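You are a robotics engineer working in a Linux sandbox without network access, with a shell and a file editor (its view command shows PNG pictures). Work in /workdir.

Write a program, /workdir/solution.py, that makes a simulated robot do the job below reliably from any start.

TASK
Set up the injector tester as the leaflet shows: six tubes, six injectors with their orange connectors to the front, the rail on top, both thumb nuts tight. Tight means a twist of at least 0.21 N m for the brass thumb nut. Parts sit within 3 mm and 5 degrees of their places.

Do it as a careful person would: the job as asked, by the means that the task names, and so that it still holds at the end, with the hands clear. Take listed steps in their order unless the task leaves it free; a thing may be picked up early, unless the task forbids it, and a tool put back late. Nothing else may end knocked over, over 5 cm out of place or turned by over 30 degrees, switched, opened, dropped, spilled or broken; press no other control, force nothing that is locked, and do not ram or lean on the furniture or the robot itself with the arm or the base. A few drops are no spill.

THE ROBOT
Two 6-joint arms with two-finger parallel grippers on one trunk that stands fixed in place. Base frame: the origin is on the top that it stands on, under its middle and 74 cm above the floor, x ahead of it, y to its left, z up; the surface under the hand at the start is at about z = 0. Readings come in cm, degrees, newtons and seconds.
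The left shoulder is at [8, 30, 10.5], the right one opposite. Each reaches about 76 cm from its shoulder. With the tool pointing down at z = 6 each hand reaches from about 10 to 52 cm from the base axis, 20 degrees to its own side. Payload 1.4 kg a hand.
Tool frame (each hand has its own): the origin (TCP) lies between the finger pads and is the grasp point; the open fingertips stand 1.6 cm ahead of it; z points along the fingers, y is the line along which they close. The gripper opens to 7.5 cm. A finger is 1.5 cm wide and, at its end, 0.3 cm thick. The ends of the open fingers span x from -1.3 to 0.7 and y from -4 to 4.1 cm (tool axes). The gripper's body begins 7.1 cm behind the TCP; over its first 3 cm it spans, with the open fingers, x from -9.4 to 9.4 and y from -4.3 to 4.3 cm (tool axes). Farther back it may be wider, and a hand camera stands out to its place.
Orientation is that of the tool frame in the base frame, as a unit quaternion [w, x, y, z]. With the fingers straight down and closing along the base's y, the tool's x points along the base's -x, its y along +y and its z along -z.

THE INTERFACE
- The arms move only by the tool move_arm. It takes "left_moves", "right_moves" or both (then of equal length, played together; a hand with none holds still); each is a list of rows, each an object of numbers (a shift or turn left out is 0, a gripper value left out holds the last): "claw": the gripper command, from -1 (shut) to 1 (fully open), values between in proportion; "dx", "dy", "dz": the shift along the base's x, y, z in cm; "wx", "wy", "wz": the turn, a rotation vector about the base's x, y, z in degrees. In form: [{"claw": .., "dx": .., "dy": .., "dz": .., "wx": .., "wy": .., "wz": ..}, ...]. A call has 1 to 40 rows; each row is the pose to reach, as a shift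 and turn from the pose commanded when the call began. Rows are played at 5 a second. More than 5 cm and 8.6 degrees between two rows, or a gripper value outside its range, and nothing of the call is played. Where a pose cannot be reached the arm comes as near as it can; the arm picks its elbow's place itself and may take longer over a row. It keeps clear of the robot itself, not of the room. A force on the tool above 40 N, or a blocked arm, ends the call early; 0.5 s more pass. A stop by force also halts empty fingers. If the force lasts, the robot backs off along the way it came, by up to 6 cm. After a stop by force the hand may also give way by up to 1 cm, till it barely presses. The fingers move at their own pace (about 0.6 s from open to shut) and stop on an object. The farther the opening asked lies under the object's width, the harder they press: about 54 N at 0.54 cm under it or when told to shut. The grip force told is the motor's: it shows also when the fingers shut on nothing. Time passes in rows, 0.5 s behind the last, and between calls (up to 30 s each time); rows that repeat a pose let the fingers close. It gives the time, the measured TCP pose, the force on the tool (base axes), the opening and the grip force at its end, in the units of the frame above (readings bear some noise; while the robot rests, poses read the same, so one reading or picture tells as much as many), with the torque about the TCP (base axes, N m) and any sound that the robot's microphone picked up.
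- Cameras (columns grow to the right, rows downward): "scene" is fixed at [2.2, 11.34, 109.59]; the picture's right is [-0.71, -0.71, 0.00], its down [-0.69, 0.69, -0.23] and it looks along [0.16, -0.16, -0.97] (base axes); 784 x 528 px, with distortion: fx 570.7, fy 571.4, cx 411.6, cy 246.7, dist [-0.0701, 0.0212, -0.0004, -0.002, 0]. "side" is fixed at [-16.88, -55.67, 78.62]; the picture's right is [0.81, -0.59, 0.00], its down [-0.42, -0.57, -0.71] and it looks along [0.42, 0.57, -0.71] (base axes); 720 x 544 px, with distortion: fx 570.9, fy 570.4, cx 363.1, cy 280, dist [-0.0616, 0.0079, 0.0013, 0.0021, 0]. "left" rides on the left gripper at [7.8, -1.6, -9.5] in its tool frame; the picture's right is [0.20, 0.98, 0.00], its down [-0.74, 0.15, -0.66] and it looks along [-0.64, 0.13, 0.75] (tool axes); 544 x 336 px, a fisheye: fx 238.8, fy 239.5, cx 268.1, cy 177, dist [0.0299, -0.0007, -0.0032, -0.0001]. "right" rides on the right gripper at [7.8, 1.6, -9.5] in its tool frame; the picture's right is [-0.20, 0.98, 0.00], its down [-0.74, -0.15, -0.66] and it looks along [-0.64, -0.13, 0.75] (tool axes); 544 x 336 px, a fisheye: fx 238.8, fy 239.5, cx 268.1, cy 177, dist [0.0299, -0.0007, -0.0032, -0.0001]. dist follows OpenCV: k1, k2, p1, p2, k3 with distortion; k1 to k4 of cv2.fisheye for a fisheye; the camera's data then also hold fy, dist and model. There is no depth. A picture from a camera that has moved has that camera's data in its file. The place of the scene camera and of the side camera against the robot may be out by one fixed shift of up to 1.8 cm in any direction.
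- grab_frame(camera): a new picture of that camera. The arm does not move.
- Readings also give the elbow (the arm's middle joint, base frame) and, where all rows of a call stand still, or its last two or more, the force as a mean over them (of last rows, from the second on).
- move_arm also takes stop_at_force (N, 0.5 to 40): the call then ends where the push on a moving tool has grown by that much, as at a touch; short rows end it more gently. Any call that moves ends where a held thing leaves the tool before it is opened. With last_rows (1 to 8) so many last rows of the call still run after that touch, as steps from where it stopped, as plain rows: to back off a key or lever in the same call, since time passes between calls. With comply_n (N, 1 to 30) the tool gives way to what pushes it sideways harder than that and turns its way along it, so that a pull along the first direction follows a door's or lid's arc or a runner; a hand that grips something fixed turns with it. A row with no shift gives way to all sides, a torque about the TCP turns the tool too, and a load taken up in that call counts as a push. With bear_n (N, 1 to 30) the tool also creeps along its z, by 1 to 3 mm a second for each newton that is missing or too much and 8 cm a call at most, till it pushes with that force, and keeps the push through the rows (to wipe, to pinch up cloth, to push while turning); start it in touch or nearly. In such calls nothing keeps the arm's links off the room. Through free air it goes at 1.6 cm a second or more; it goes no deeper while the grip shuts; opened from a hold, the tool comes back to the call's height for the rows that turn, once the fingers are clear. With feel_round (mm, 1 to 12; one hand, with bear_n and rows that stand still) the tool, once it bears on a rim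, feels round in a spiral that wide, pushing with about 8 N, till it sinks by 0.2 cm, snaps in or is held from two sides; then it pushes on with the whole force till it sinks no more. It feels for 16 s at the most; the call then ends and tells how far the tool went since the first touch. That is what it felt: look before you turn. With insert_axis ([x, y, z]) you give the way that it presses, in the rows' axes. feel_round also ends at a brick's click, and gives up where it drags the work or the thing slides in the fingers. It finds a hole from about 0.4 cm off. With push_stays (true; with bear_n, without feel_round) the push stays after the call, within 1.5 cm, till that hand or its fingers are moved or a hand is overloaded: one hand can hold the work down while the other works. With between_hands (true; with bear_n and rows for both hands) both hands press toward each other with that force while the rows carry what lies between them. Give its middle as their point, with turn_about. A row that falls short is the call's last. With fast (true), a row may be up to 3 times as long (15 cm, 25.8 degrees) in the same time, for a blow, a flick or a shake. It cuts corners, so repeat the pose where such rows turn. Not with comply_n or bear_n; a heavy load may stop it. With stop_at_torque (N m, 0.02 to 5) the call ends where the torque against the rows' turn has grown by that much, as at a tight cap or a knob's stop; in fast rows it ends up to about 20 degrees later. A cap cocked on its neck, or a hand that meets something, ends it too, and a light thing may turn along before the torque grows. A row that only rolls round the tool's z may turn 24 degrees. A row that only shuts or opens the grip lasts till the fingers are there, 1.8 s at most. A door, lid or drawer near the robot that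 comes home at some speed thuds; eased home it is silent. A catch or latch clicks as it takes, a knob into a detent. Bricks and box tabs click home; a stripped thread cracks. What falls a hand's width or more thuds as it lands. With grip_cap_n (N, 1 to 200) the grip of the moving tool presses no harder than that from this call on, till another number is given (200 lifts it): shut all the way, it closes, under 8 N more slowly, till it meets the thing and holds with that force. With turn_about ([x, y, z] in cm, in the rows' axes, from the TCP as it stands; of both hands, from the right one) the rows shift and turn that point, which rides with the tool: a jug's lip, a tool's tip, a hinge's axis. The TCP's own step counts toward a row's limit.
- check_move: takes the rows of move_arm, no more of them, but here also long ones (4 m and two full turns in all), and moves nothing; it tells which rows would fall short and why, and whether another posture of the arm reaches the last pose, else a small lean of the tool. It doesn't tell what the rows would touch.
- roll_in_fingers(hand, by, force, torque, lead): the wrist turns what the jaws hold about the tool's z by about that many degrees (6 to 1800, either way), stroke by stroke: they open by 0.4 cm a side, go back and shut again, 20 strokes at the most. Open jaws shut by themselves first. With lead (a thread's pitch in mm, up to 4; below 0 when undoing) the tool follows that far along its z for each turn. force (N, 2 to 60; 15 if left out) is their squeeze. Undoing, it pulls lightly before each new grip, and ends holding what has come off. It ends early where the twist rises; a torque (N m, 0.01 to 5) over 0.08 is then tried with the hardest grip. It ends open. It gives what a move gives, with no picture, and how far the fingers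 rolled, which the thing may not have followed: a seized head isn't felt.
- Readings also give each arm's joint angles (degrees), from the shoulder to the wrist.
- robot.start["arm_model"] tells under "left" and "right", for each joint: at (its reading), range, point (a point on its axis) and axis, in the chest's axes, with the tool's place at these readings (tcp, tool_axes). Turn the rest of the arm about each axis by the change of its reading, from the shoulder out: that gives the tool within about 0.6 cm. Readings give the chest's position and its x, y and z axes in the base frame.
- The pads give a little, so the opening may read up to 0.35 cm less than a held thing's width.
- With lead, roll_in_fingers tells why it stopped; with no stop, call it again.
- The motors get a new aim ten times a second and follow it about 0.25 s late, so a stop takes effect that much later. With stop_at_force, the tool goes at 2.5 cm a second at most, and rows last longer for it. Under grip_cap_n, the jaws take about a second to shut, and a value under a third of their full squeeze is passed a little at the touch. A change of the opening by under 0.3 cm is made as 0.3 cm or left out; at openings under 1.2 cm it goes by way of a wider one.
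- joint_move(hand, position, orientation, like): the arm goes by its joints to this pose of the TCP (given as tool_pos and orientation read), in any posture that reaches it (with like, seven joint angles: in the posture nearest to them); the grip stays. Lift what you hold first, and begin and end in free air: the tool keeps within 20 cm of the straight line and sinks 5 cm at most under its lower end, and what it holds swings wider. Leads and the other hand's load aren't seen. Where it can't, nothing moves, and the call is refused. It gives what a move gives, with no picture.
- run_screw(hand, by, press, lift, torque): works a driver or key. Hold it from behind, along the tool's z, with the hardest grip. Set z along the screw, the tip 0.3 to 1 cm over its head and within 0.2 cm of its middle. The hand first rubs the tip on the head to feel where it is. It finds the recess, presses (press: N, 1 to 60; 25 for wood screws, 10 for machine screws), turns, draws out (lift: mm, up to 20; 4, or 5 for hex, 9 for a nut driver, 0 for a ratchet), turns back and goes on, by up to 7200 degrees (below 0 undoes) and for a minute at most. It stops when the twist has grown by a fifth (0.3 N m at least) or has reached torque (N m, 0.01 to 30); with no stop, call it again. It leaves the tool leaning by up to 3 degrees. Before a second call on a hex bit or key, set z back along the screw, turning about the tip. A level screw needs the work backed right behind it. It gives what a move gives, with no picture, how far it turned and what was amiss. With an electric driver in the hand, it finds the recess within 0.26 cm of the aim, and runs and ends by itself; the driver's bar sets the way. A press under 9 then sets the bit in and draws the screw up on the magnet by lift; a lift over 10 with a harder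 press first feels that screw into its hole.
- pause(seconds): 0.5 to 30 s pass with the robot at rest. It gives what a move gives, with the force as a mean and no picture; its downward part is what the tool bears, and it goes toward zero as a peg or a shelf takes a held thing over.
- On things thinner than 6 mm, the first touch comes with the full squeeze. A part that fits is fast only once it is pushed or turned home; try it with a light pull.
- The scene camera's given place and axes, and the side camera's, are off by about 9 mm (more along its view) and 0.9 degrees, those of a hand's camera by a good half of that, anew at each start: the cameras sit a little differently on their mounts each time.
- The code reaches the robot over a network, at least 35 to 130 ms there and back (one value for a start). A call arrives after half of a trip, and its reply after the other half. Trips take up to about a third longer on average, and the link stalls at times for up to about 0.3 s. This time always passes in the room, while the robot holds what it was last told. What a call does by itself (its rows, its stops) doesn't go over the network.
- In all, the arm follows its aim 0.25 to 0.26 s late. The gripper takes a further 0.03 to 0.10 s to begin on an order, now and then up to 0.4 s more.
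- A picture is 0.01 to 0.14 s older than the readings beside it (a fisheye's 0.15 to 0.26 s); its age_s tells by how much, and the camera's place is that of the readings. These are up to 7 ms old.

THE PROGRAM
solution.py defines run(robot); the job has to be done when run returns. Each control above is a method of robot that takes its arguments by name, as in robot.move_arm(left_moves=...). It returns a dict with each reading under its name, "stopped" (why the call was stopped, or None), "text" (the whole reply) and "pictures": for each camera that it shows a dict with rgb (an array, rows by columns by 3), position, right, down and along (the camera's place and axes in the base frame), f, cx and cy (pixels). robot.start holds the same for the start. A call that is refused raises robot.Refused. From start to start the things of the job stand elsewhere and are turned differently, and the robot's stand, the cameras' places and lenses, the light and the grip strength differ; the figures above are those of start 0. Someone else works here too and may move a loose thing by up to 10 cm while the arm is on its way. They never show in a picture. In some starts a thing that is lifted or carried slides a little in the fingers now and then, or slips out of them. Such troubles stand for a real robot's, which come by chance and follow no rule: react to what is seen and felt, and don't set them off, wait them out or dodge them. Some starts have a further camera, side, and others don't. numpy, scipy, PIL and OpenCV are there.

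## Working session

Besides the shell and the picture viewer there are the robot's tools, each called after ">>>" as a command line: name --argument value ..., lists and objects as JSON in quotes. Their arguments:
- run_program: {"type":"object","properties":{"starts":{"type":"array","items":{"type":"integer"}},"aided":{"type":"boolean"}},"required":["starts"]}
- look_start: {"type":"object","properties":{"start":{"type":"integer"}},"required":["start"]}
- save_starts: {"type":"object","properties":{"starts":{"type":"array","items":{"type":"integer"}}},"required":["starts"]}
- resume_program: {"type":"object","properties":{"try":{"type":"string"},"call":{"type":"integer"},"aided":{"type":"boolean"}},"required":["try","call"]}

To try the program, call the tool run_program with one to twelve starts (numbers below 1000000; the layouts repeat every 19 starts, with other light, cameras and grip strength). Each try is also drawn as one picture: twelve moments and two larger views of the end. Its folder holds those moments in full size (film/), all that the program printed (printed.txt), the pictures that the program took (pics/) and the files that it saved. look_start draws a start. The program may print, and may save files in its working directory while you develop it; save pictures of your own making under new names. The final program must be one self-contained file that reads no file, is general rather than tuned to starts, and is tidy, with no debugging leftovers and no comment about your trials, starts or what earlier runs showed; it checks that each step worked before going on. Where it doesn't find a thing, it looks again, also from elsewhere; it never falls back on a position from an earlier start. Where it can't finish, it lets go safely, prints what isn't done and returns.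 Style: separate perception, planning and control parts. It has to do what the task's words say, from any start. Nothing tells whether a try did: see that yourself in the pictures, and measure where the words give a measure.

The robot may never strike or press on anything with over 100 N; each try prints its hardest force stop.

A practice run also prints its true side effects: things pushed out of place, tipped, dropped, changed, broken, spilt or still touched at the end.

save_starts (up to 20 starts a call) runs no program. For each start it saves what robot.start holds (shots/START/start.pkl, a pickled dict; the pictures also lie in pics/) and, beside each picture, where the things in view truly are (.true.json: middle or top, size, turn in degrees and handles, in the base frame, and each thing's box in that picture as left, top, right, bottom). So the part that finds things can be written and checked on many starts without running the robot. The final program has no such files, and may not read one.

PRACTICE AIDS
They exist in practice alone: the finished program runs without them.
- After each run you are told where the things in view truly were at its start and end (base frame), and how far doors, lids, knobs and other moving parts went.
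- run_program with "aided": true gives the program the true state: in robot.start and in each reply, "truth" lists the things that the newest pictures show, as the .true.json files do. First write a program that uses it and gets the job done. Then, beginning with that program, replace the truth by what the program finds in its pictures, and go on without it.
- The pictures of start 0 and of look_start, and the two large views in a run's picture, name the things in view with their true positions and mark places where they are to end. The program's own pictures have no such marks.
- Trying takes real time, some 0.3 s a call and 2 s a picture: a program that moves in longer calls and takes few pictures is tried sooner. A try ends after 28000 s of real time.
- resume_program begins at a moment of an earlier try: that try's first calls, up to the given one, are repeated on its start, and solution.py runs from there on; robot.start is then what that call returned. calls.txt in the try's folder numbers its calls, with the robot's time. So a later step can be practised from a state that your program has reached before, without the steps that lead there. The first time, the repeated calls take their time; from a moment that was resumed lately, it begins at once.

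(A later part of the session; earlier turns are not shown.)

>>> run_program --starts '[76,77,78,79,80,83,84,85,87,90,91,93]' --aided true

```text
start 76: the program ran to its end; ended at 3064 s after 1352 calls; force stops 0; side effects: none; picture: runs/025_start76/film.png
truly, at the start (base frame, cm): measuring tube middle [25.7, 26.5, 5.0], turned 5.0 degrees; fuel injector middle [19.3, -30.2, 4.0], turned -70.0 degrees; measuring tube middle [18.5, 27.0, 5.0], turned -117.0 degrees; fuel injector middle [21.0, -34.9, 4.0], turned -70.0 degrees; measuring tube middle [22.3, 40.7, 5.0], turned -124.0 degrees; fuel injector middle [22.7, -39.6, 4.0], turned -70.0 degrees; measuring tube middle [32.1, 26.5, 5.0], turned -86.0 degrees; fuel injector middle [25.5, -28.0, 4.0], turned -70.0 degrees; measuring tube middle [33.2, 33.7, 5.0], turned 93.0 degrees; fuel injector middle [27.1, -32.7, 4.0], turned -70.0 degrees; measuring tube middle [40.5, 34.3, 5.0], turned -102.0 degrees; fuel injector middle [28.8, -37.4, 4.0], turned -70.0 degrees; red fuel rail middle [46.9, 0.4, 2.1], turned -108.0 degrees; brass thumb nut middle [46.9, 28.0, 1.0], turned 69.0 degrees; brass thumb nut middle [49.8, -22.9, 1.0], turned -113.0 degrees; injector holder middle [24.6, -33.7, 1.1], turned -70.0 degrees
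truly, at the end (base frame, cm): measuring tube middle [31.5, 11.5, 7.0], turned 6.0 degrees; fuel injector middle [30.8, -2.3, 13.8], turned -89.0 degrees; measuring tube middle [31.5, -2.3, 7.0], turned 153.0 degrees; fuel injector middle [30.8, 2.3, 13.8], turned -90.0 degrees; measuring tube middle [31.5, 2.3, 7.0], turned 127.0 degrees; fuel injector middle [30.7, 11.5, 13.8], turned -90.0 degrees; measuring tube middle [31.5, -6.9, 7.0], turned -135.0 degrees; fuel injector middle [30.8, -6.9, 13.8], turned -91.0 degrees; measuring tube middle [31.5, 7.0, 7.0], turned 34.0 degrees; fuel injector middle [30.8, 6.9, 13.8], turned -88.0 degrees; measuring tube middle [31.5, -11.5, 7.0], turned 108.0 degrees; fuel injector middle [30.8, -11.5, 13.8], turned -88.0 degrees; red fuel rail middle [31.5, 0.0, 18.0], turned 90.0 degrees; brass thumb nut middle [31.5, 15.2, 19.5], turned 98.0 degrees; brass thumb nut middle [31.5, -15.2, 19.5], turned -37.0 degrees; injector holder middle [24.6, -33.7, 1.1], turned -70.0 degrees
All steps are carried out.
[254] TROUBLE there is no room to take the injector as planned []
[537] TROUBLE no hand can take the rail as it lies []
[556] TROUBLE something is not where it was [] [1352] calls 1352 real 4440.61 in calls 2483.29

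start 77: the program ran to its end; ended at 2640 s after 1171 calls; force stops 0; side effects: none; picture: runs/025_start77/film.png
truly, at the start (base frame, cm): measuring tube middle [20.3, 22.6, 5.0], turned -126.0 degrees; fuel injector middle [26.6, -25.2, 4.0], turned -83.0 degrees; measuring tube middle [27.7, 33.5, 5.0], turned -116.0 degrees; fuel injector middle [27.2, -30.2, 4.0], turned -83.0 degrees; measuring tube middle [15.8, 34.4, 5.0], turned 81.0 degrees; fuel injector middle [27.9, -35.2, 4.0], turned -83.0 degrees; measuring tube middle [40.2, 27.4, 5.0], turned 157.0 degrees; fuel injector middle [33.1, -24.4, 4.0], turned -83.0 degrees; measuring tube middle [46.0, 34.2, 5.0], turned -76.0 degrees; fuel injector middle [33.7, -29.4, 4.0], turned -83.0 degrees; measuring tube middle [34.4, 47.6, 5.0], turned -75.0 degrees; fuel injector middle [34.3, -34.3, 4.0], turned -83.0 degrees; red fuel rail middle [45.9, 5.5, 2.1], turned -85.0 degrees; brass thumb nut middle [48.0, 25.8, 1.0], turned -120.0 degrees; brass thumb nut middle [40.9, -21.4, 1.0], turned -86.0 degrees; injector holder middle [31.0, -29.7, 1.1], turned -83.0 degrees
truly, at the end (base frame, cm): measuring tube middle [31.5, 7.3, 7.0], turned -126.0 degrees; fuel injector middle [30.8, -6.5, 13.8], turned -91.0 degrees; measuring tube middle [31.5, -1.9, 7.0], turned 84.0 degrees; fuel injector middle [30.7, 2.7, 13.8], turned -90.0 degrees; measuring tube middle [31.5, 2.7, 7.0], turned -48.0 degrees; fuel injector middle [30.8, -1.9, 13.8], turned -90.0 degrees; measuring tube middle [31.5, 11.9, 7.0], turned 168.0 degrees; fuel injector middle [30.7, 11.9, 13.8], turned -90.0 degrees; measuring tube middle [31.5, -6.5, 7.0], turned 115.0 degrees; fuel injector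 middle [30.8, 7.3, 13.8], turned -90.0 degrees; measuring tube middle [31.5, 16.5, 7.0], turned 135.0 degrees; fuel injector middle [30.7, 16.5, 13.8], turned -88.0 degrees; red fuel rail middle [31.5, 5.0, 18.0], turned -90.0 degrees; brass thumb nut middle [31.5, 20.2, 19.5], turned -141.0 degrees; brass thumb nut middle [31.5, -10.2, 19.5], turned 97.0 degrees
All steps are carried out.
[816] TROUBLE something is not where it was []
[835] TROUBLE the left arm stopped: stopped in row 3 (left hand): the arm was bl
[851] TROUBLE the fingers missed the thumb nut ['hardest press of base, trunk or
[875] TROUBLE the fingers missed the thumb nut ['hardest press of base, trunk or [1171] calls 1171 real 3360.14 in calls 1869.28

start 78: the program ran to its end; ended at 3230 s after 1374 calls; force stops 0; side effects: none; picture: runs/025_start78/film.png
truly, at the start (base frame, cm): measuring tube middle [17.1, 20.0, 5.0], turned -70.0 degrees; fuel injector middle [29.1, -30.9, 4.0], turned -102.0 degrees; measuring tube middle [27.0, 24.4, 5.0], turned 79.0 degrees; fuel injector middle [28.1, -35.8, 4.0], turned -102.0 degrees; measuring tube middle [25.7, 34.5, 5.0], turned -88.0 degrees; fuel injector middle [27.1, -40.7, 4.0], turned -102.0 degrees; measuring tube middle [33.5, 19.8, 5.0], turned -32.0 degrees; fuel injector middle [35.5, -32.2, 4.0], turned -102.0 degrees; measuring tube middle [46.3, 20.5, 5.0], turned -66.0 degrees; fuel injector middle [34.5, -37.1, 4.0], turned -102.0 degrees; measuring tube middle [42.5, 31.3, 5.0], turned -120.0 degrees; fuel injector middle [33.5, -42.0, 4.0], turned -102.0 degrees; red fuel rail middle [46.8, -6.1, 2.1], turned -104.0 degrees; brass thumb nut middle [45.2, 14.5, 1.0], turned -102.0 degrees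; brass thumb nut middle [46.0, -28.0, 1.0], turned -112.0 degrees; injector holder middle [31.8, -36.6, 1.1], turned -102.0 degrees
truly, at the end (base frame, cm): measuring tube middle [31.5, -7.3, 7.0], turned 126.0 degrees; fuel injector middle [30.7, -7.3, 13.8], turned -89.0 degrees; measuring tube middle [31.5, 6.5, 7.0], turned 80.0 degrees; fuel injector middle [30.8, -11.9, 13.8], turned -91.0 degrees; measuring tube middle [31.5, -11.9, 7.0], turned 132.0 degrees; fuel injector middle [30.8, -16.5, 13.8], turned -89.0 degrees; measuring tube middle [31.5, -2.7, 7.0], turned -32.0 degrees; fuel injector middle [30.7, 6.5, 13.8], turned -90.0 degrees; measuring tube middle [31.5, -16.5, 7.0], turned 164.0 degrees; fuel injector middle [30.8, -2.7, 13.8], turned -91.0 degrees; measuring tube middle [31.5, 1.9, 7.0], turned 179.0 degrees; fuel injector middle [30.8, 1.9, 13.8], turned -90.0 degrees; red fuel rail middle [31.5, -5.0, 18.1], turned -90.0 degrees; brass thumb nut middle [31.5, 10.2, 19.6], turned -41.0 degrees; brass thumb nut middle [31.5, -20.2, 19.5], turned -127.0 degrees
All steps are carried out.
[520] TROUBLE no hand can take the injector as it lies []
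[689] TROUBLE no hand can take the rail as it lies [] [1374] calls 1374 real 4902.05 in calls 2364.97

start 79: the program ran to its end; ended at 1376 s after 645 calls; force stops 0; side effects: none; picture: runs/025_start79/film.png
truly, at the start (base frame, cm): measuring tube middle [24.3, 28.7, 5.0], turned -56.0 degrees; fuel injector middle [15.1, -16.1, 4.0], turned -75.0 degrees; measuring tube middle [28.6, 35.4, 5.0], turned -104.0 degrees; fuel injector middle [16.3, -21.0, 4.0], turned -75.0 degrees; measuring tube middle [17.0, 42.8, 5.0], turned -31.0 degrees; fuel injector middle [17.6, -25.8, 4.0], turned -75.0 degrees; measuring tube middle [40.8, 34.3, 5.0], turned -87.0 degrees; fuel injector middle [21.4, -14.5, 4.0], turned -75.0 degrees; measuring tube middle [49.0, 34.3, 5.0], turned -66.0 degrees; fuel injector middle [22.6, -19.3, 4.0], turned -75.0 degrees; measuring tube middle [38.7, 41.6, 5.0], turned 8.0 degrees; fuel injector middle [23.9, -24.2, 4.0], turned -75.0 degrees; red fuel rail middle [44.1, 8.9, 2.1], turned -105.0 degrees; brass thumb nut middle [47.9, 28.9, 1.0], turned -90.0 degrees; brass thumb nut middle [33.2, -19.5, 1.0], turned -66.0 degrees; injector holder middle [20.0, -20.0, 1.1], turned -75.0 degrees
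truly, at the end (base frame, cm): 
_pose(arm.hand))
    ~~~~~~~~~~~^^^^^^^^^^^^^^^^^^^^^^^^^^
  File "solution.py", line 2015, in travel
    if self.try_travel(arm, pose):
       ~~~~~~~~~~~~~~~^^^^^^^^^^^
  File "solution.py", line 2006, in try_travel
    way = self.rig.space(arm, self.bench.obstacles(), load=arm.load).way(arm.tool, pose, height)
  File "solution.py", line 1251, in way
    way = climb(start, above[0]) + self.swing(*above) + climb(above[1], end)
          ~~~~~^^^^^^^^^^^^^^^^^
  File "solution.py", line 1232, in swing
    count = int(np.max(np.abs(last - first) / DEG / [2.5, 2.5, 3, 4, 4, 5])) + 1
                              ~~~~~^~~~~~~
TypeError: unsupported operand type(s) for -: 'float' and 'NoneType'

 [645] calls 645 real 1868.17 in calls 894.68

start 80: the program ran to its end; ended at 3235 s after 1357 calls; force stops 0; side effects: none; picture: runs/025_start80/film.png
truly, at the start (base frame, cm): measuring tube middle [17.6, 17.1, 5.0], turned 145.0 degrees; fuel injector middle [23.6, -30.3, 4.0], turned -82.0 degrees; measuring tube middle [20.0, 27.1, 5.0], turned -125.0 degrees; fuel injector middle [24.3, -35.2, 4.0], turned -82.0 degrees; measuring tube middle [27.5, 26.3, 5.0], turned -106.0 degrees; fuel injector middle [25.0, -40.2, 4.0], turned -82.0 degrees; measuring tube middle [43.6, 20.2, 5.0], turned -104.0 degrees; fuel injector middle [30.0, -29.4, 4.0], turned -82.0 degrees; measuring tube middle [34.4, 28.3, 5.0], turned -94.0 degrees; fuel injector middle [30.7, -34.3, 4.0], turned -82.0 degrees; measuring tube middle [25.5, 20.6, 5.0], turned -93.0 degrees; fuel injector middle [31.4, -39.3, 4.0], turned -82.0 degrees; red fuel rail middle [47.0, -3.7, 2.1], turned 105.0 degrees; brass thumb nut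 middle [50.2, 18.8, 1.0], turned 39.0 degrees; brass thumb nut middle [46.9, -24.7, 1.0], turned -88.0 degrees; injector holder middle [28.0, -34.7, 1.1], turned -82.0 degrees
truly, at the end (base frame, cm): measuring tube middle [31.5, 6.5, 7.0], turned 96.0 degrees; fuel injector middle [30.8, -7.3, 13.8], turned -90.0 degrees; measuring tube middle [31.5, -11.9, 7.0], turned 148.0 degrees; fuel injector middle [30.8, -2.7, 13.8], turned -90.0 degrees; measuring tube middle [31.5, -2.7, 7.0], turned -137.0 degrees; fuel injector middle [30.8, 1.9, 13.8], turned -89.0 degrees; measuring tube middle [31.5, 1.9, 7.0], turned -124.0 degrees; fuel injector middle [30.8, 6.5, 13.8], turned -90.0 degrees; measuring tube middle [31.6, -16.5, 7.0], turned 126.0 degrees; fuel injector middle [30.8, -16.5, 13.8], turned -89.0 degrees; measuring tube middle [31.5, -7.3, 7.0], turned -93.0 degrees; fuel injector middle [30.8, -11.9, 13.8], turned -90.0 degrees; red fuel rail middle [31.6, -5.0, 18.0], turned 90.0 degrees; brass thumb nut middle [31.5, 10.2, 19.5], turned 15.0 degrees; brass thumb nut middle [31.5, -20.2, 19.5], turned -103.0 degrees
All steps are carried out.
[252] TROUBLE there is no room to take the injector as planned []
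[500] TROUBLE no hand can take the rail as it lies []
[714] TROUBLE something is not where it was [] [1357] calls 1357 real 4569.52 in calls 2599.17

start 83: the program ran to its end; ended at 3711 s after 1586 calls; force stops 0; side effects: none; picture: runs/025_start83/film.png
truly, at the start (base frame, cm): measuring tube middle [20.7, 20.0, 5.0], turned -90.0 degrees; fuel injector middle [25.8, -22.0, 4.0], turned -121.0 degrees; measuring tube middle [20.6, 25.9, 5.0], turned -116.0 degrees; fuel injector middle [23.2, -26.3, 4.0], turned -121.0 degrees; measuring tube middle [21.5, 35.3, 5.0], turned -78.0 degrees; fuel injector middle [20.6, -30.6, 4.0], turned -121.0 degrees; measuring tube middle [27.5, 32.0, 5.0], turned -98.0 degrees; fuel injector middle [31.3, -25.4, 4.0], turned -121.0 degrees; measuring tube middle [30.4, 39.2, 5.0], turned -76.0 degrees; fuel injector middle [28.8, -29.7, 4.0], turned -121.0 degrees; measuring tube middle [23.3, 44.6, 5.0], turned -107.0 degrees; fuel injector middle [26.2, -33.9, 4.0], turned -121.0 degrees; red fuel rail middle [45.8, 11.5, 2.1], turned -89.0 degrees; brass thumb nut middle [41.5, 36.2, 1.0], turned -132.0 degrees; brass thumb nut middle [42.4, -24.8, 1.0], turned -58.0 degrees; injector holder middle [26.4, -28.3, 1.1], turned -121.0 degrees
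truly, at the end (base frame, cm): measuring tube middle [31.5, 2.7, 7.0], turned -102.0 degrees; fuel injector middle [30.8, 16.5, 13.8], turned -91.0 degrees; measuring tube middle [31.5, 7.3, 7.0], turned -116.0 degrees; fuel injector middle [30.7, 11.9, 13.8], turned -89.0 degrees; measuring tube middle [31.5, 11.9, 7.0], turned -177.0 degrees; fuel injector middle [30.8, -1.9, 13.8], turned -90.0 degrees; measuring tube middle [31.5, -1.9, 7.0], turned -138.0 degrees; fuel injector middle [30.8, 2.7, 13.8], turned -90.0 degrees; measuring tube middle [31.5, 16.5, 7.0], turned 164.0 degrees; fuel injector middle [30.7, 7.3, 13.8], turned -89.0 degrees; measuring tube middle [31.5, -6.5, 7.0], turned 164.0 degrees; fuel injector middle [30.8, -6.5, 13.8], turned -91.0 degrees; red fuel rail middle [31.5, 5.0, 18.0], turned 90.0 degrees; brass thumb nut middle [31.5, 20.2, 19.6], turned -168.0 degrees; brass thumb nut middle [31.5, -10.2, 19.5], turned 88.0 degrees
All steps are carried out.
[440] TROUBLE something is not where it was []
[628] TROUBLE the injector does not go in []
[763] TROUBLE no hand can take the rail as it lies []
[840] TROUBLE the fingers missed the thumb nut []
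[1088] TROUBLE the left arm stopped: the arm fell short [] [1586] calls 1586 real 5180.59 in calls 2796.24

start 84: the program ran to its end; ended at 3492 s after 1451 calls; force stops 0; side effects: none; picture: runs/025_start84/film.png
truly, at the start (base frame, cm): measuring tube middle [19.8, 17.1, 5.0], turned -62.0 degrees; fuel injector middle [22.0, -30.0, 4.0], turned -99.0 degrees; measuring tube middle [26.1, 22.0, 5.0], turned -141.0 degrees; fuel injector middle [21.2, -34.9, 4.0], turned -99.0 degrees; measuring tube middle [24.3, 30.7, 5.0], turned -103.0 degrees; fuel injector middle [20.5, -39.9, 4.0], turned -99.0 degrees; measuring tube middle [33.0, 19.7, 5.0], turned -91.0 degrees; fuel injector middle [28.4, -31.0, 4.0], turned -99.0 degrees; measuring tube middle [32.6, 26.2, 5.0], turned -110.0 degrees; fuel injector middle [27.7, -35.9, 4.0], turned -99.0 degrees; measuring tube middle [46.3, 34.1, 5.0], turned -86.0 degrees; fuel injector middle [26.9, -40.8, 4.0], turned -99.0 degrees; red fuel rail middle [43.9, -3.6, 2.1], turned 99.0 degrees; brass thumb nut middle [42.1, 23.2, 1.0], turned -53.0 degrees; brass thumb nut middle [46.3, -28.2, 1.0], turned -179.0 degrees; injector holder middle [25.0, -35.5, 1.1], turned -99.0 degrees
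truly, at the end (base frame, cm): measuring tube middle [31.5, -7.3, 7.0], turned 37.0 degrees; fuel injector middle [30.8, -2.7, 13.8], turned -90.0 degrees; measuring tube middle [31.5, 6.5, 7.0], turned 150.0 degrees; fuel injector middle [30.8, -16.5, 13.8], turned -91.0 degrees; measuring tube middle [31.5, -2.7, 7.0], turned -135.0 degrees; fuel injector middle [30.8, 6.5, 13.8], turned -90.0 degrees; measuring tube middle [31.5, 1.9, 7.0], turned -140.0 degrees; fuel injector middle [30.8, -11.9, 13.8], turned -90.0 degrees; measuring tube middle [31.5, -16.5, 7.0], turned -147.0 degrees; fuel injector middle [30.8, 1.9, 13.8], turned -90.0 degrees; measuring tube middle [31.5, -11.9, 7.0], turned -117.0 degrees; fuel injector middle [30.8, -7.3, 13.8], turned -90.0 degrees; red fuel rail middle [31.6, -5.0, 18.0], turned 90.0 degrees; brass thumb nut middle [31.5, 10.2, 19.5], turned -42.0 degrees; brass thumb nut middle [31.5, -20.2, 19.5], turned 173.0 degrees; injector holder middle [25.0, -35.5, 1.1], turned -99.0 degrees
All steps are carried out.
[720] TROUBLE no hand can take the rail as it lies [] [1451] calls 1451 real 4729.45 in calls 2667.98

start 85: the program ran to its end; ended at 3414 s after 1419 calls; force stops 0; side effects: none; picture: runs/025_start85/film.png
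truly, at the start (base frame, cm): measuring tube middle [23.6, 47.7, 5.0], turned 67.0 degrees; fuel injector middle [19.7, -4.9, 4.0], turned -93.0 degrees; measuring tube middle [17.3, 57.4, 5.0], turned -103.0 degrees; fuel injector middle [19.4, -9.9, 4.0], turned -93.0 degrees; measuring tube middle [25.4, 57.7, 5.0], turned -148.0 degrees; fuel injector middle [19.1, -14.9, 4.0], turned -93.0 degrees; measuring tube middle [33.1, 49.9, 5.0], turned -101.0 degrees; fuel injector middle [26.2, -5.3, 4.0], turned -93.0 degrees; measuring tube middle [42.9, 56.5, 5.0], turned -1.0 degrees; fuel injector middle [25.9, -10.3, 4.0], turned -93.0 degrees; measuring tube middle [37.1, 65.2, 5.0], turned -85.0 degrees; fuel injector middle [25.6, -15.2, 4.0], turned -93.0 degrees; red fuel rail middle [46.8, 20.9, 2.1], turned -108.0 degrees; brass thumb nut middle [42.2, 51.4, 1.0], turned -125.0 degrees; brass thumb nut middle [40.2, -2.5, 1.0], turned -78.0 degrees; injector holder middle [23.2, -10.1, 1.1], turned -93.0 degrees
truly, at the end (base frame, cm): measuring tube middle [31.5, 31.9, 7.0], turned -93.0 degrees; fuel injector middle [30.8, 31.9, 13.8], turned -90.0 degrees; measuring tube middle [31.6, 22.7, 7.0], turned -144.0 degrees; fuel injector middle [30.8, 13.5, 13.8], turned -89.0 degrees; measuring tube middle [31.5, 13.5, 7.0], turned 124.0 degrees; fuel injector middle [30.8, 27.3, 13.8], turned -90.0 degrees; measuring tube middle [31.5, 36.5, 7.0], turned 39.0 degrees; fuel injector middle [30.8, 18.1, 13.8], turned -90.0 degrees; measuring tube middle [31.5, 18.1, 7.0], turned -90.0 degrees; fuel injector middle [30.8, 36.5, 13.8], turned -90.0 degrees; measuring tube middle [31.5, 27.3, 7.0], turned 174.0 degrees; fuel injector middle [30.8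, 22.7, 13.8], turned -89.0 degrees; red fuel rail middle [31.5, 25.0, 18.0], turned -90.0 degrees; brass thumb nut middle [31.5, 40.2, 19.5], turned -144.0 degrees; brass thumb nut middle [31.5, 9.8, 19.5], turned -102.0 degrees
All steps are carried out.
[113] TROUBLE something is not where it was []
[421] TROUBLE the injector does not sit right []
[604] TROUBLE the left arm stopped: stopped in row 3 (left hand): the held thing
[763] TROUBLE something is not where it was [] [1419] calls 1419 real 4720.78 in calls 2564.56

start 87: the program ran to its end; ended at 3783 s after 808 calls; force stops 0; side effects: none; picture: runs/025_start87/film.png
truly, at the start (base frame, cm): measuring tube middle [39.6, 15.1, 5.0], turned -69.0 degrees; fuel injector middle [17.7, -33.8, 4.0], turned -86.0 degrees; measuring tube middle [21.0, 15.6, 5.0], turned -14.0 degrees; fuel injector middle [18.0, -38.8, 4.0], turned -86.0 degrees; measuring tube middle [26.9, 26.8, 5.0], turned -65.0 degrees; fuel injector middle [18.4, -43.8, 4.0], turned -86.0 degrees; measuring tube middle [45.2, 15.2, 5.0], turned -73.0 degrees; fuel injector middle [24.2, -33.3, 4.0], turned -86.0 degrees; measuring tube middle [37.0, 22.0, 5.0], turned -53.0 degrees; fuel injector middle [24.5, -38.3, 4.0], turned -86.0 degrees; measuring tube middle [25.7, 38.1, 5.0], turned -122.0 degrees; fuel injector middle [24.8, -43.3, 4.0], turned -86.0 degrees; red fuel rail middle [46.4, -8.0, 2.1], turned 71.0 degrees; brass thumb nut middle [47.1, 21.8, 1.0], turned 68.0 degrees; brass thumb nut middle [33.3, -30.4, 1.0], turned -67.0 degrees; injector holder middle [21.8, -38.5, 1.1], turned -86.0 degrees
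truly, at the end (base frame, cm): measuring tube middle [31.5, -2.7, 7.0], turned -138.0 degrees; fuel injector middle [30.7, -2.7, 13.8], turned -90.0 degrees; measuring tube middle [31.5, -11.9, 7.0], turned -23.0 degrees; fuel injector middle [30.8, 2.0, 13.8], turned -91.0 degrees; measuring tube middle [31.5, 1.9, 7.0], turned -85.0 degrees; fuel injector middle [13.3, -41.5, 0.9], turned -55.0 degrees; measuring tube middle [31.5, -7.3, 7.0], turned -73.0 degrees; fuel injector middle [30.7, -11.8, 13.8], turned -90.0 degrees; measuring tube middle [31.5, -16.5, 7.0], turned -123.0 degrees; fuel injector middle [30.8, -16.6, 13.8], turned -90.0 degrees; measuring tube middle [31.5, 6.5, 7.0], turned 149.0 degrees; fuel injector middle [30.8, 6.5, 13.8], turned -89.0 degrees; red fuel rail middle [46.4, -8.0, 2.1], turned 71.0 degrees; brass thumb nut middle [47.1, 21.8, 1.0], turned 68.0 degrees; brass thumb nut middle [33.3, -30.4, 1.0], turned -67.0 degrees; injector holder middle [21.8, -38.5, 1.1], turned -86.0 degrees
Not done: injector, 1 of 6 not in place.
Not done: rail, 1 of 1 not in place.
Not done: thumb nut, 2 of 2 not in place.
Not done: the connectors and the thumb nuts have not passed their last check (no loose injector is to be found).
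ctor is to be found []
[800] TROUBLE no loose injector is to be found []
[801] TROUBLE no loose injector is to be found []
[802] TROUBLE no loose injector is to be found []
[806] TROUBLE no hand can take the injector as it lies []
[807] TROUBLE no loose injector is to be found []
[808] TROUBLE no loose injector is to be found [] [808] calls 808 real 5711.73 in calls 1981.95

start 90: the program ran to its end; ended at 2807 s after 1290 calls; force stops 0; side effects: thumb nut was dropped, not set down; thumb nut was dropped, not set down; picture: runs/025_start90/film.png
truly, at the start (base frame, cm): measuring tube middle [21.8, -1.3, 5.0], turned -67.0 degrees; fuel injector middle [24.6, -53.5, 4.0], turned -106.0 degrees; measuring tube middle [29.1, 2.1, 5.0], turned -91.0 degrees; fuel injector middle [23.2, -58.3, 4.0], turned -106.0 degrees; measuring tube middle [26.6, 14.4, 5.0], turned 61.0 degrees; fuel injector middle [21.9, -63.1, 4.0], turned -106.0 degrees; measuring tube middle [43.6, 2.5, 5.0], turned -68.0 degrees; fuel injector middle [30.9, -55.3, 4.0], turned -106.0 degrees; measuring tube middle [37.7, 3.1, 5.0], turned -168.0 degrees; fuel injector middle [29.5, -60.1, 4.0], turned -106.0 degrees; measuring tube middle [35.2, 15.8, 5.0], turned -83.0 degrees; fuel injector middle [28.1, -64.9, 4.0], turned -106.0 degrees; red fuel rail middle [43.4, -20.8, 2.1], turned -99.0 degrees; brass thumb nut middle [51.8, 2.7, 1.0], turned -114.0 degrees; brass thumb nut middle [43.9, -52.7, 1.0], turned -113.0 degrees; leaflet middle [62.6, -28.9, 13.3], turned -85.0 degrees
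truly, at the end (base frame, cm): measuring tube middle [31.5, -27.3, 7.0], turned -21.0 degrees; fuel injector middle [30.8, -18.1, 13.8], turned -91.0 degrees; measuring tube middle [31.5, -13.5, 7.0], turned -1.0 degrees; fuel injector middle [30.7, -36.5, 13.8], turned -90.0 degrees; measuring tube middle [31.5, -18.1, 7.0], turned 71.0 degrees; fuel injector middle [30.7, -13.5, 13.8], turned -90.0 degrees; measuring tube middle [31.5, -22.7, 7.0], turned -18.0 degrees; fuel injector middle [30.7, -27.3, 13.8], turned -90.0 degrees; measuring tube middle [31.5, -31.9, 7.0], turned -117.0 degrees; fuel injector middle [30.7, -31.9, 13.8], turned -90.0 degrees; measuring tube middle [31.5, -36.5, 7.0], turned 118.0 degrees; fuel injector middle [30.8, -22.7, 13.8], turned -90.0 degrees; red fuel rail middle [31.5, -25.0, 18.0], turned 90.0 degrees; brass thumb nut middle [31.5, -40.2, 19.5], turned -149.0 degrees; brass thumb nut middle [31.5, -9.8, 19.5], turned -56.0 degrees; injector holder middle [26.9, -59.3, 1.1], turned -106.0 degrees
All steps are carried out.
[550] TROUBLE the right arm stopped: the arm fell short []
[740] TROUBLE something is not where it was [] [1290] calls 1290 real 3927.64 in calls 2138.45

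start 91: the program ran to its end; ended at 2677 s after 1169 calls; force stops 0; side effects: none; picture: runs/025_start91/film.png
truly, at the start (base frame, cm): measuring tube middle [42.3, 30.4, 5.0], turned -84.0 degrees; fuel injector middle [28.3, -22.6, 4.0], turned -95.0 degrees; measuring tube middle [21.5, 25.3, 5.0], turned -71.0 degrees; fuel injector middle [27.8, -27.6, 4.0], turned -95.0 degrees; measuring tube middle [24.6, 45.9, 5.0], turned -120.0 degrees; fuel injector middle [27.4, -32.6, 4.0], turned -95.0 degrees; measuring tube middle [28.1, 31.2, 5.0], turned 111.0 degrees; fuel injector middle [34.8, -23.2, 4.0], turned -95.0 degrees; measuring tube middle [37.6, 37.6, 5.0], turned -58.0 degrees; fuel injector middle [34.3, -28.2, 4.0], turned -95.0 degrees; measuring tube middle [38.7, 47.5, 5.0], turned -62.0 degrees; fuel injector middle [33.8, -33.2, 4.0], turned -95.0 degrees; red fuel rail middle [46.9, 7.0, 2.1], turned 97.0 degrees; brass thumb nut middle [44.5, 35.5, 1.0], turned 80.0 degrees; brass thumb nut middle [48.3, -19.4, 1.0], turned -108.0 degrees; injector holder middle [31.6, -28.0, 1.1], turned -95.0 degrees
truly, at the end (base frame, cm): measuring tube middle [31.5, -6.5, 7.0], turned 166.0 degrees; fuel injector middle [30.7, -6.5, 13.8], turned -90.0 degrees; measuring tube middle [31.5, 2.7, 7.0], turned -171.0 degrees; fuel injector middle [30.8, -1.9, 13.8], turned -91.0 degrees; measuring tube middle [31.5, 16.5, 7.0], turned 120.0 degrees; fuel injector middle [30.8, 2.7, 13.8], turned -90.0 degrees; measuring tube middle [31.5, 11.9, 7.0], turned 21.0 degrees; fuel injector middle [30.7, 11.9, 13.8], turned -90.0 degrees; measuring tube middle [31.5, -1.9, 7.0], turned -98.0 degrees; fuel injector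 middle [30.8, 7.3, 13.8], turned -90.0 degrees; measuring tube middle [31.5, 7.3, 7.0], turned -111.0 degrees; fuel injector middle [30.7, 16.5, 13.8], turned -91.0 degrees; red fuel rail middle [31.5, 5.0, 18.0], turned 90.0 degrees; brass thumb nut middle [31.5, 20.2, 19.5], turned -145.0 degrees; brass thumb nut middle [31.5, -10.2, 19.5], turned 1.0 degrees
All steps are carried out.
[244] TROUBLE there is no room to take the injector as planned [] [1169] calls 1169 real 3181.48 in calls 1887.34

start 93: the program ran to its end; ended at 5687 s after 2597 calls; force stops 0; side effects: none; picture: runs/025_start93/film.png
truly, at the start (base frame, cm): measuring tube middle [22.0, 10.4, 5.0], turned -104.0 degrees; fuel injector middle [28.6, -36.6, 4.0], turned -75.0 degrees; measuring tube middle [22.9, 25.8, 5.0], turned -124.0 degrees; fuel injector middle [29.8, -41.4, 4.0], turned -75.0 degrees; measuring tube middle [16.4, 31.0, 5.0], turned -115.0 degrees; fuel injector middle [31.1, -46.2, 4.0], turned -75.0 degrees; measuring tube middle [28.3, 18.5, 5.0], turned -72.0 degrees; fuel injector middle [34.8, -34.9, 4.0], turned -75.0 degrees; measuring tube middle [33.2, 26.8, 5.0], turned -72.0 degrees; fuel injector middle [36.1, -39.7, 4.0], turned -75.0 degrees; measuring tube middle [49.6, 33.6, 5.0], turned -4.0 degrees; fuel injector middle [37.4, -44.6, 4.0], turned -75.0 degrees; red fuel rail middle [40.3, -4.7, 2.1], turned -93.0 degrees; brass thumb nut middle [47.2, 6.4, 1.0], turned -84.0 degrees; brass thumb nut middle [47.3, -29.3, 1.0], turned -109.0 degrees; injector holder middle [33.5, -40.4, 1.1], turned -75.0 degrees
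truly, at the end (base frame, cm): measuring tube middle [31.5, -2.7, 7.0], turned 132.0 degrees; fuel injector middle [30.7, 1.9, 13.8], turned -90.0 degrees; measuring tube middle [31.5, 6.5, 7.0], turned -105.0 degrees; fuel injector middle [30.8, 6.5, 13.8], turned -89.0 degrees; measuring tube middle [31.5, 1.9, 7.0], turned 146.0 degrees; fuel injector middle [30.8, -7.3, 13.8], turned -89.0 degrees; measuring tube middle [31.5, -11.9, 7.0], turned 11.0 degrees; fuel injector middle [30.8, -11.9, 13.8], turned -90.0 degrees; measuring tube middle [31.5, -7.3, 7.0], turned 175.0 degrees; fuel injector middle [30.8, -16.5, 13.8], turned -90.0 degrees; measuring tube middle [31.5, -16.5, 7.0], turned -152.0 degrees; fuel injector middle [30.8, -2.7, 13.8], turned -89.0 degrees; red fuel rail middle [31.6, -5.0, 18.0], turned -90.0 degrees; brass thumb nut middle [31.5, -20.2, 19.5], turned -72.0 degrees; brass thumb nut middle [31.5, 10.2, 19.5], turned 2.0 degrees
All steps are carried out.
s not go in []
[1028] TROUBLE the tube does not go in []
[1188] TROUBLE the tube does not go in []
[1525] TROUBLE something is not where it was []
[1634] TROUBLE the fingers missed the rail []
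[1656] TROUBLE the fingers missed the rail []
[1673] TROUBLE the fingers missed the rail []
[1700] TROUBLE the fingers missed the rail [] [2597] calls 2597 real 7050.93 in calls 4409.04
```

```bash
cd /workdir; ls; ls dev dev/src; wc -l dev/src/*; ls runs | tail -30
```

```text
__pycache__
dev
pics
runs
shots
solution.py
start0
v
dev:
R.py
S.py
ba0.py
ba1.py
base.py
cal2.py
cam.py
chk.py
chk2.py
chk3.py
crops.py
drift.py
drift2.py
drift3.py
e1.py
ed.py
final.sh
fing.pkl
fing.py
fing2.py
geo.py
hook.py
inj.pkl
inj2.py
k.py
kfit.py
kfit2.py
kin.py
kin0.py
lay.py
lean.pkl
lib0.py
mk.sh
mont.py
nutlog.py
nutplot.py
nutseq.py
o1
o2
off.py
ortho.py
p0.py
p1.py
p10.py
p11.py
p12.py
p13.py
p14.py
p15.py
p2.py
p3.py
p4.py
p5.py
p6.py
p7.py
p8.py
p9.py
probe.sh
rail2.py
raw.py
replay.py
seefit.py
show0.py
shp.py
src
src_v1
src_v2
src_v3
src_v4
src_v5
st3.pkl
st3.py
st4.pkl
st4.py
stand1.pkl
stand1.py
stand2.pkl
stand2.py
stands.pkl
t0.py
t2.py
t3.py
t4.py
t_det.py
t_face.py
t_face2.py
t_fall.py
t_flip.py
t_flip2.py
t_lean.py
t_lean2.py
t_lean3.py
t_lie.py
t_nut.py
t_pinch.py
t_plan.py
t_rail.py
t_reg.py
t_side.py
t_side2.py
t_stand.py
trk.py
util.py
world.py
yawlog.py
yawm.py
z1.py
z2.py

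dev/src:
00_head.py
10_kin.py
20_solid.py
25_models.py
26_things.py
30_picture.py
40_fit.py
50_calib.py
55_survey.py
57_bench.py
60_space.py
62_grasp.py
64_plan.py
70_arm.py
75_eyes.py
78_scout.py
80_carry.py
85_nuts.py
87_square.py
90_job.py
   104 dev/src/00_head.py
    74 dev/src/10_kin.py
   169 dev/src/20_solid.py
    43 dev/src/25_models.py
    38 dev/src/26_things.py
   111 dev/src/30_picture.py
   162 dev/src/40_fit.py
   110 dev/src/50_calib.py
   171 dev/src/55_survey.py
   146 dev/src/57_bench.py
   149 dev/src/60_space.py
   163 dev/src/62_grasp.py
   166 dev/src/64_plan.py
   171 dev/src/70_arm.py
   211 dev/src/75_eyes.py
   142 dev/src/78_scout.py
   182 dev/src/80_carry.py
   143 dev/src/85_nuts.py
    43 dev/src/87_square.py
   208 dev/src/90_job.py
  2706 total
022_start47
022_start49
022_start51
022_start52
022_start56
023_start41
024_start58
024_start59
024_start60
024_start61
024_start62
024_start63
024_start66
024_start69
024_start70
024_start71
024_start73
024_start75
025_start76
025_start77
025_start78
025_start79
025_start80
025_start83
025_start84
025_start85
025_start87
025_start90
025_start91
025_start93
```

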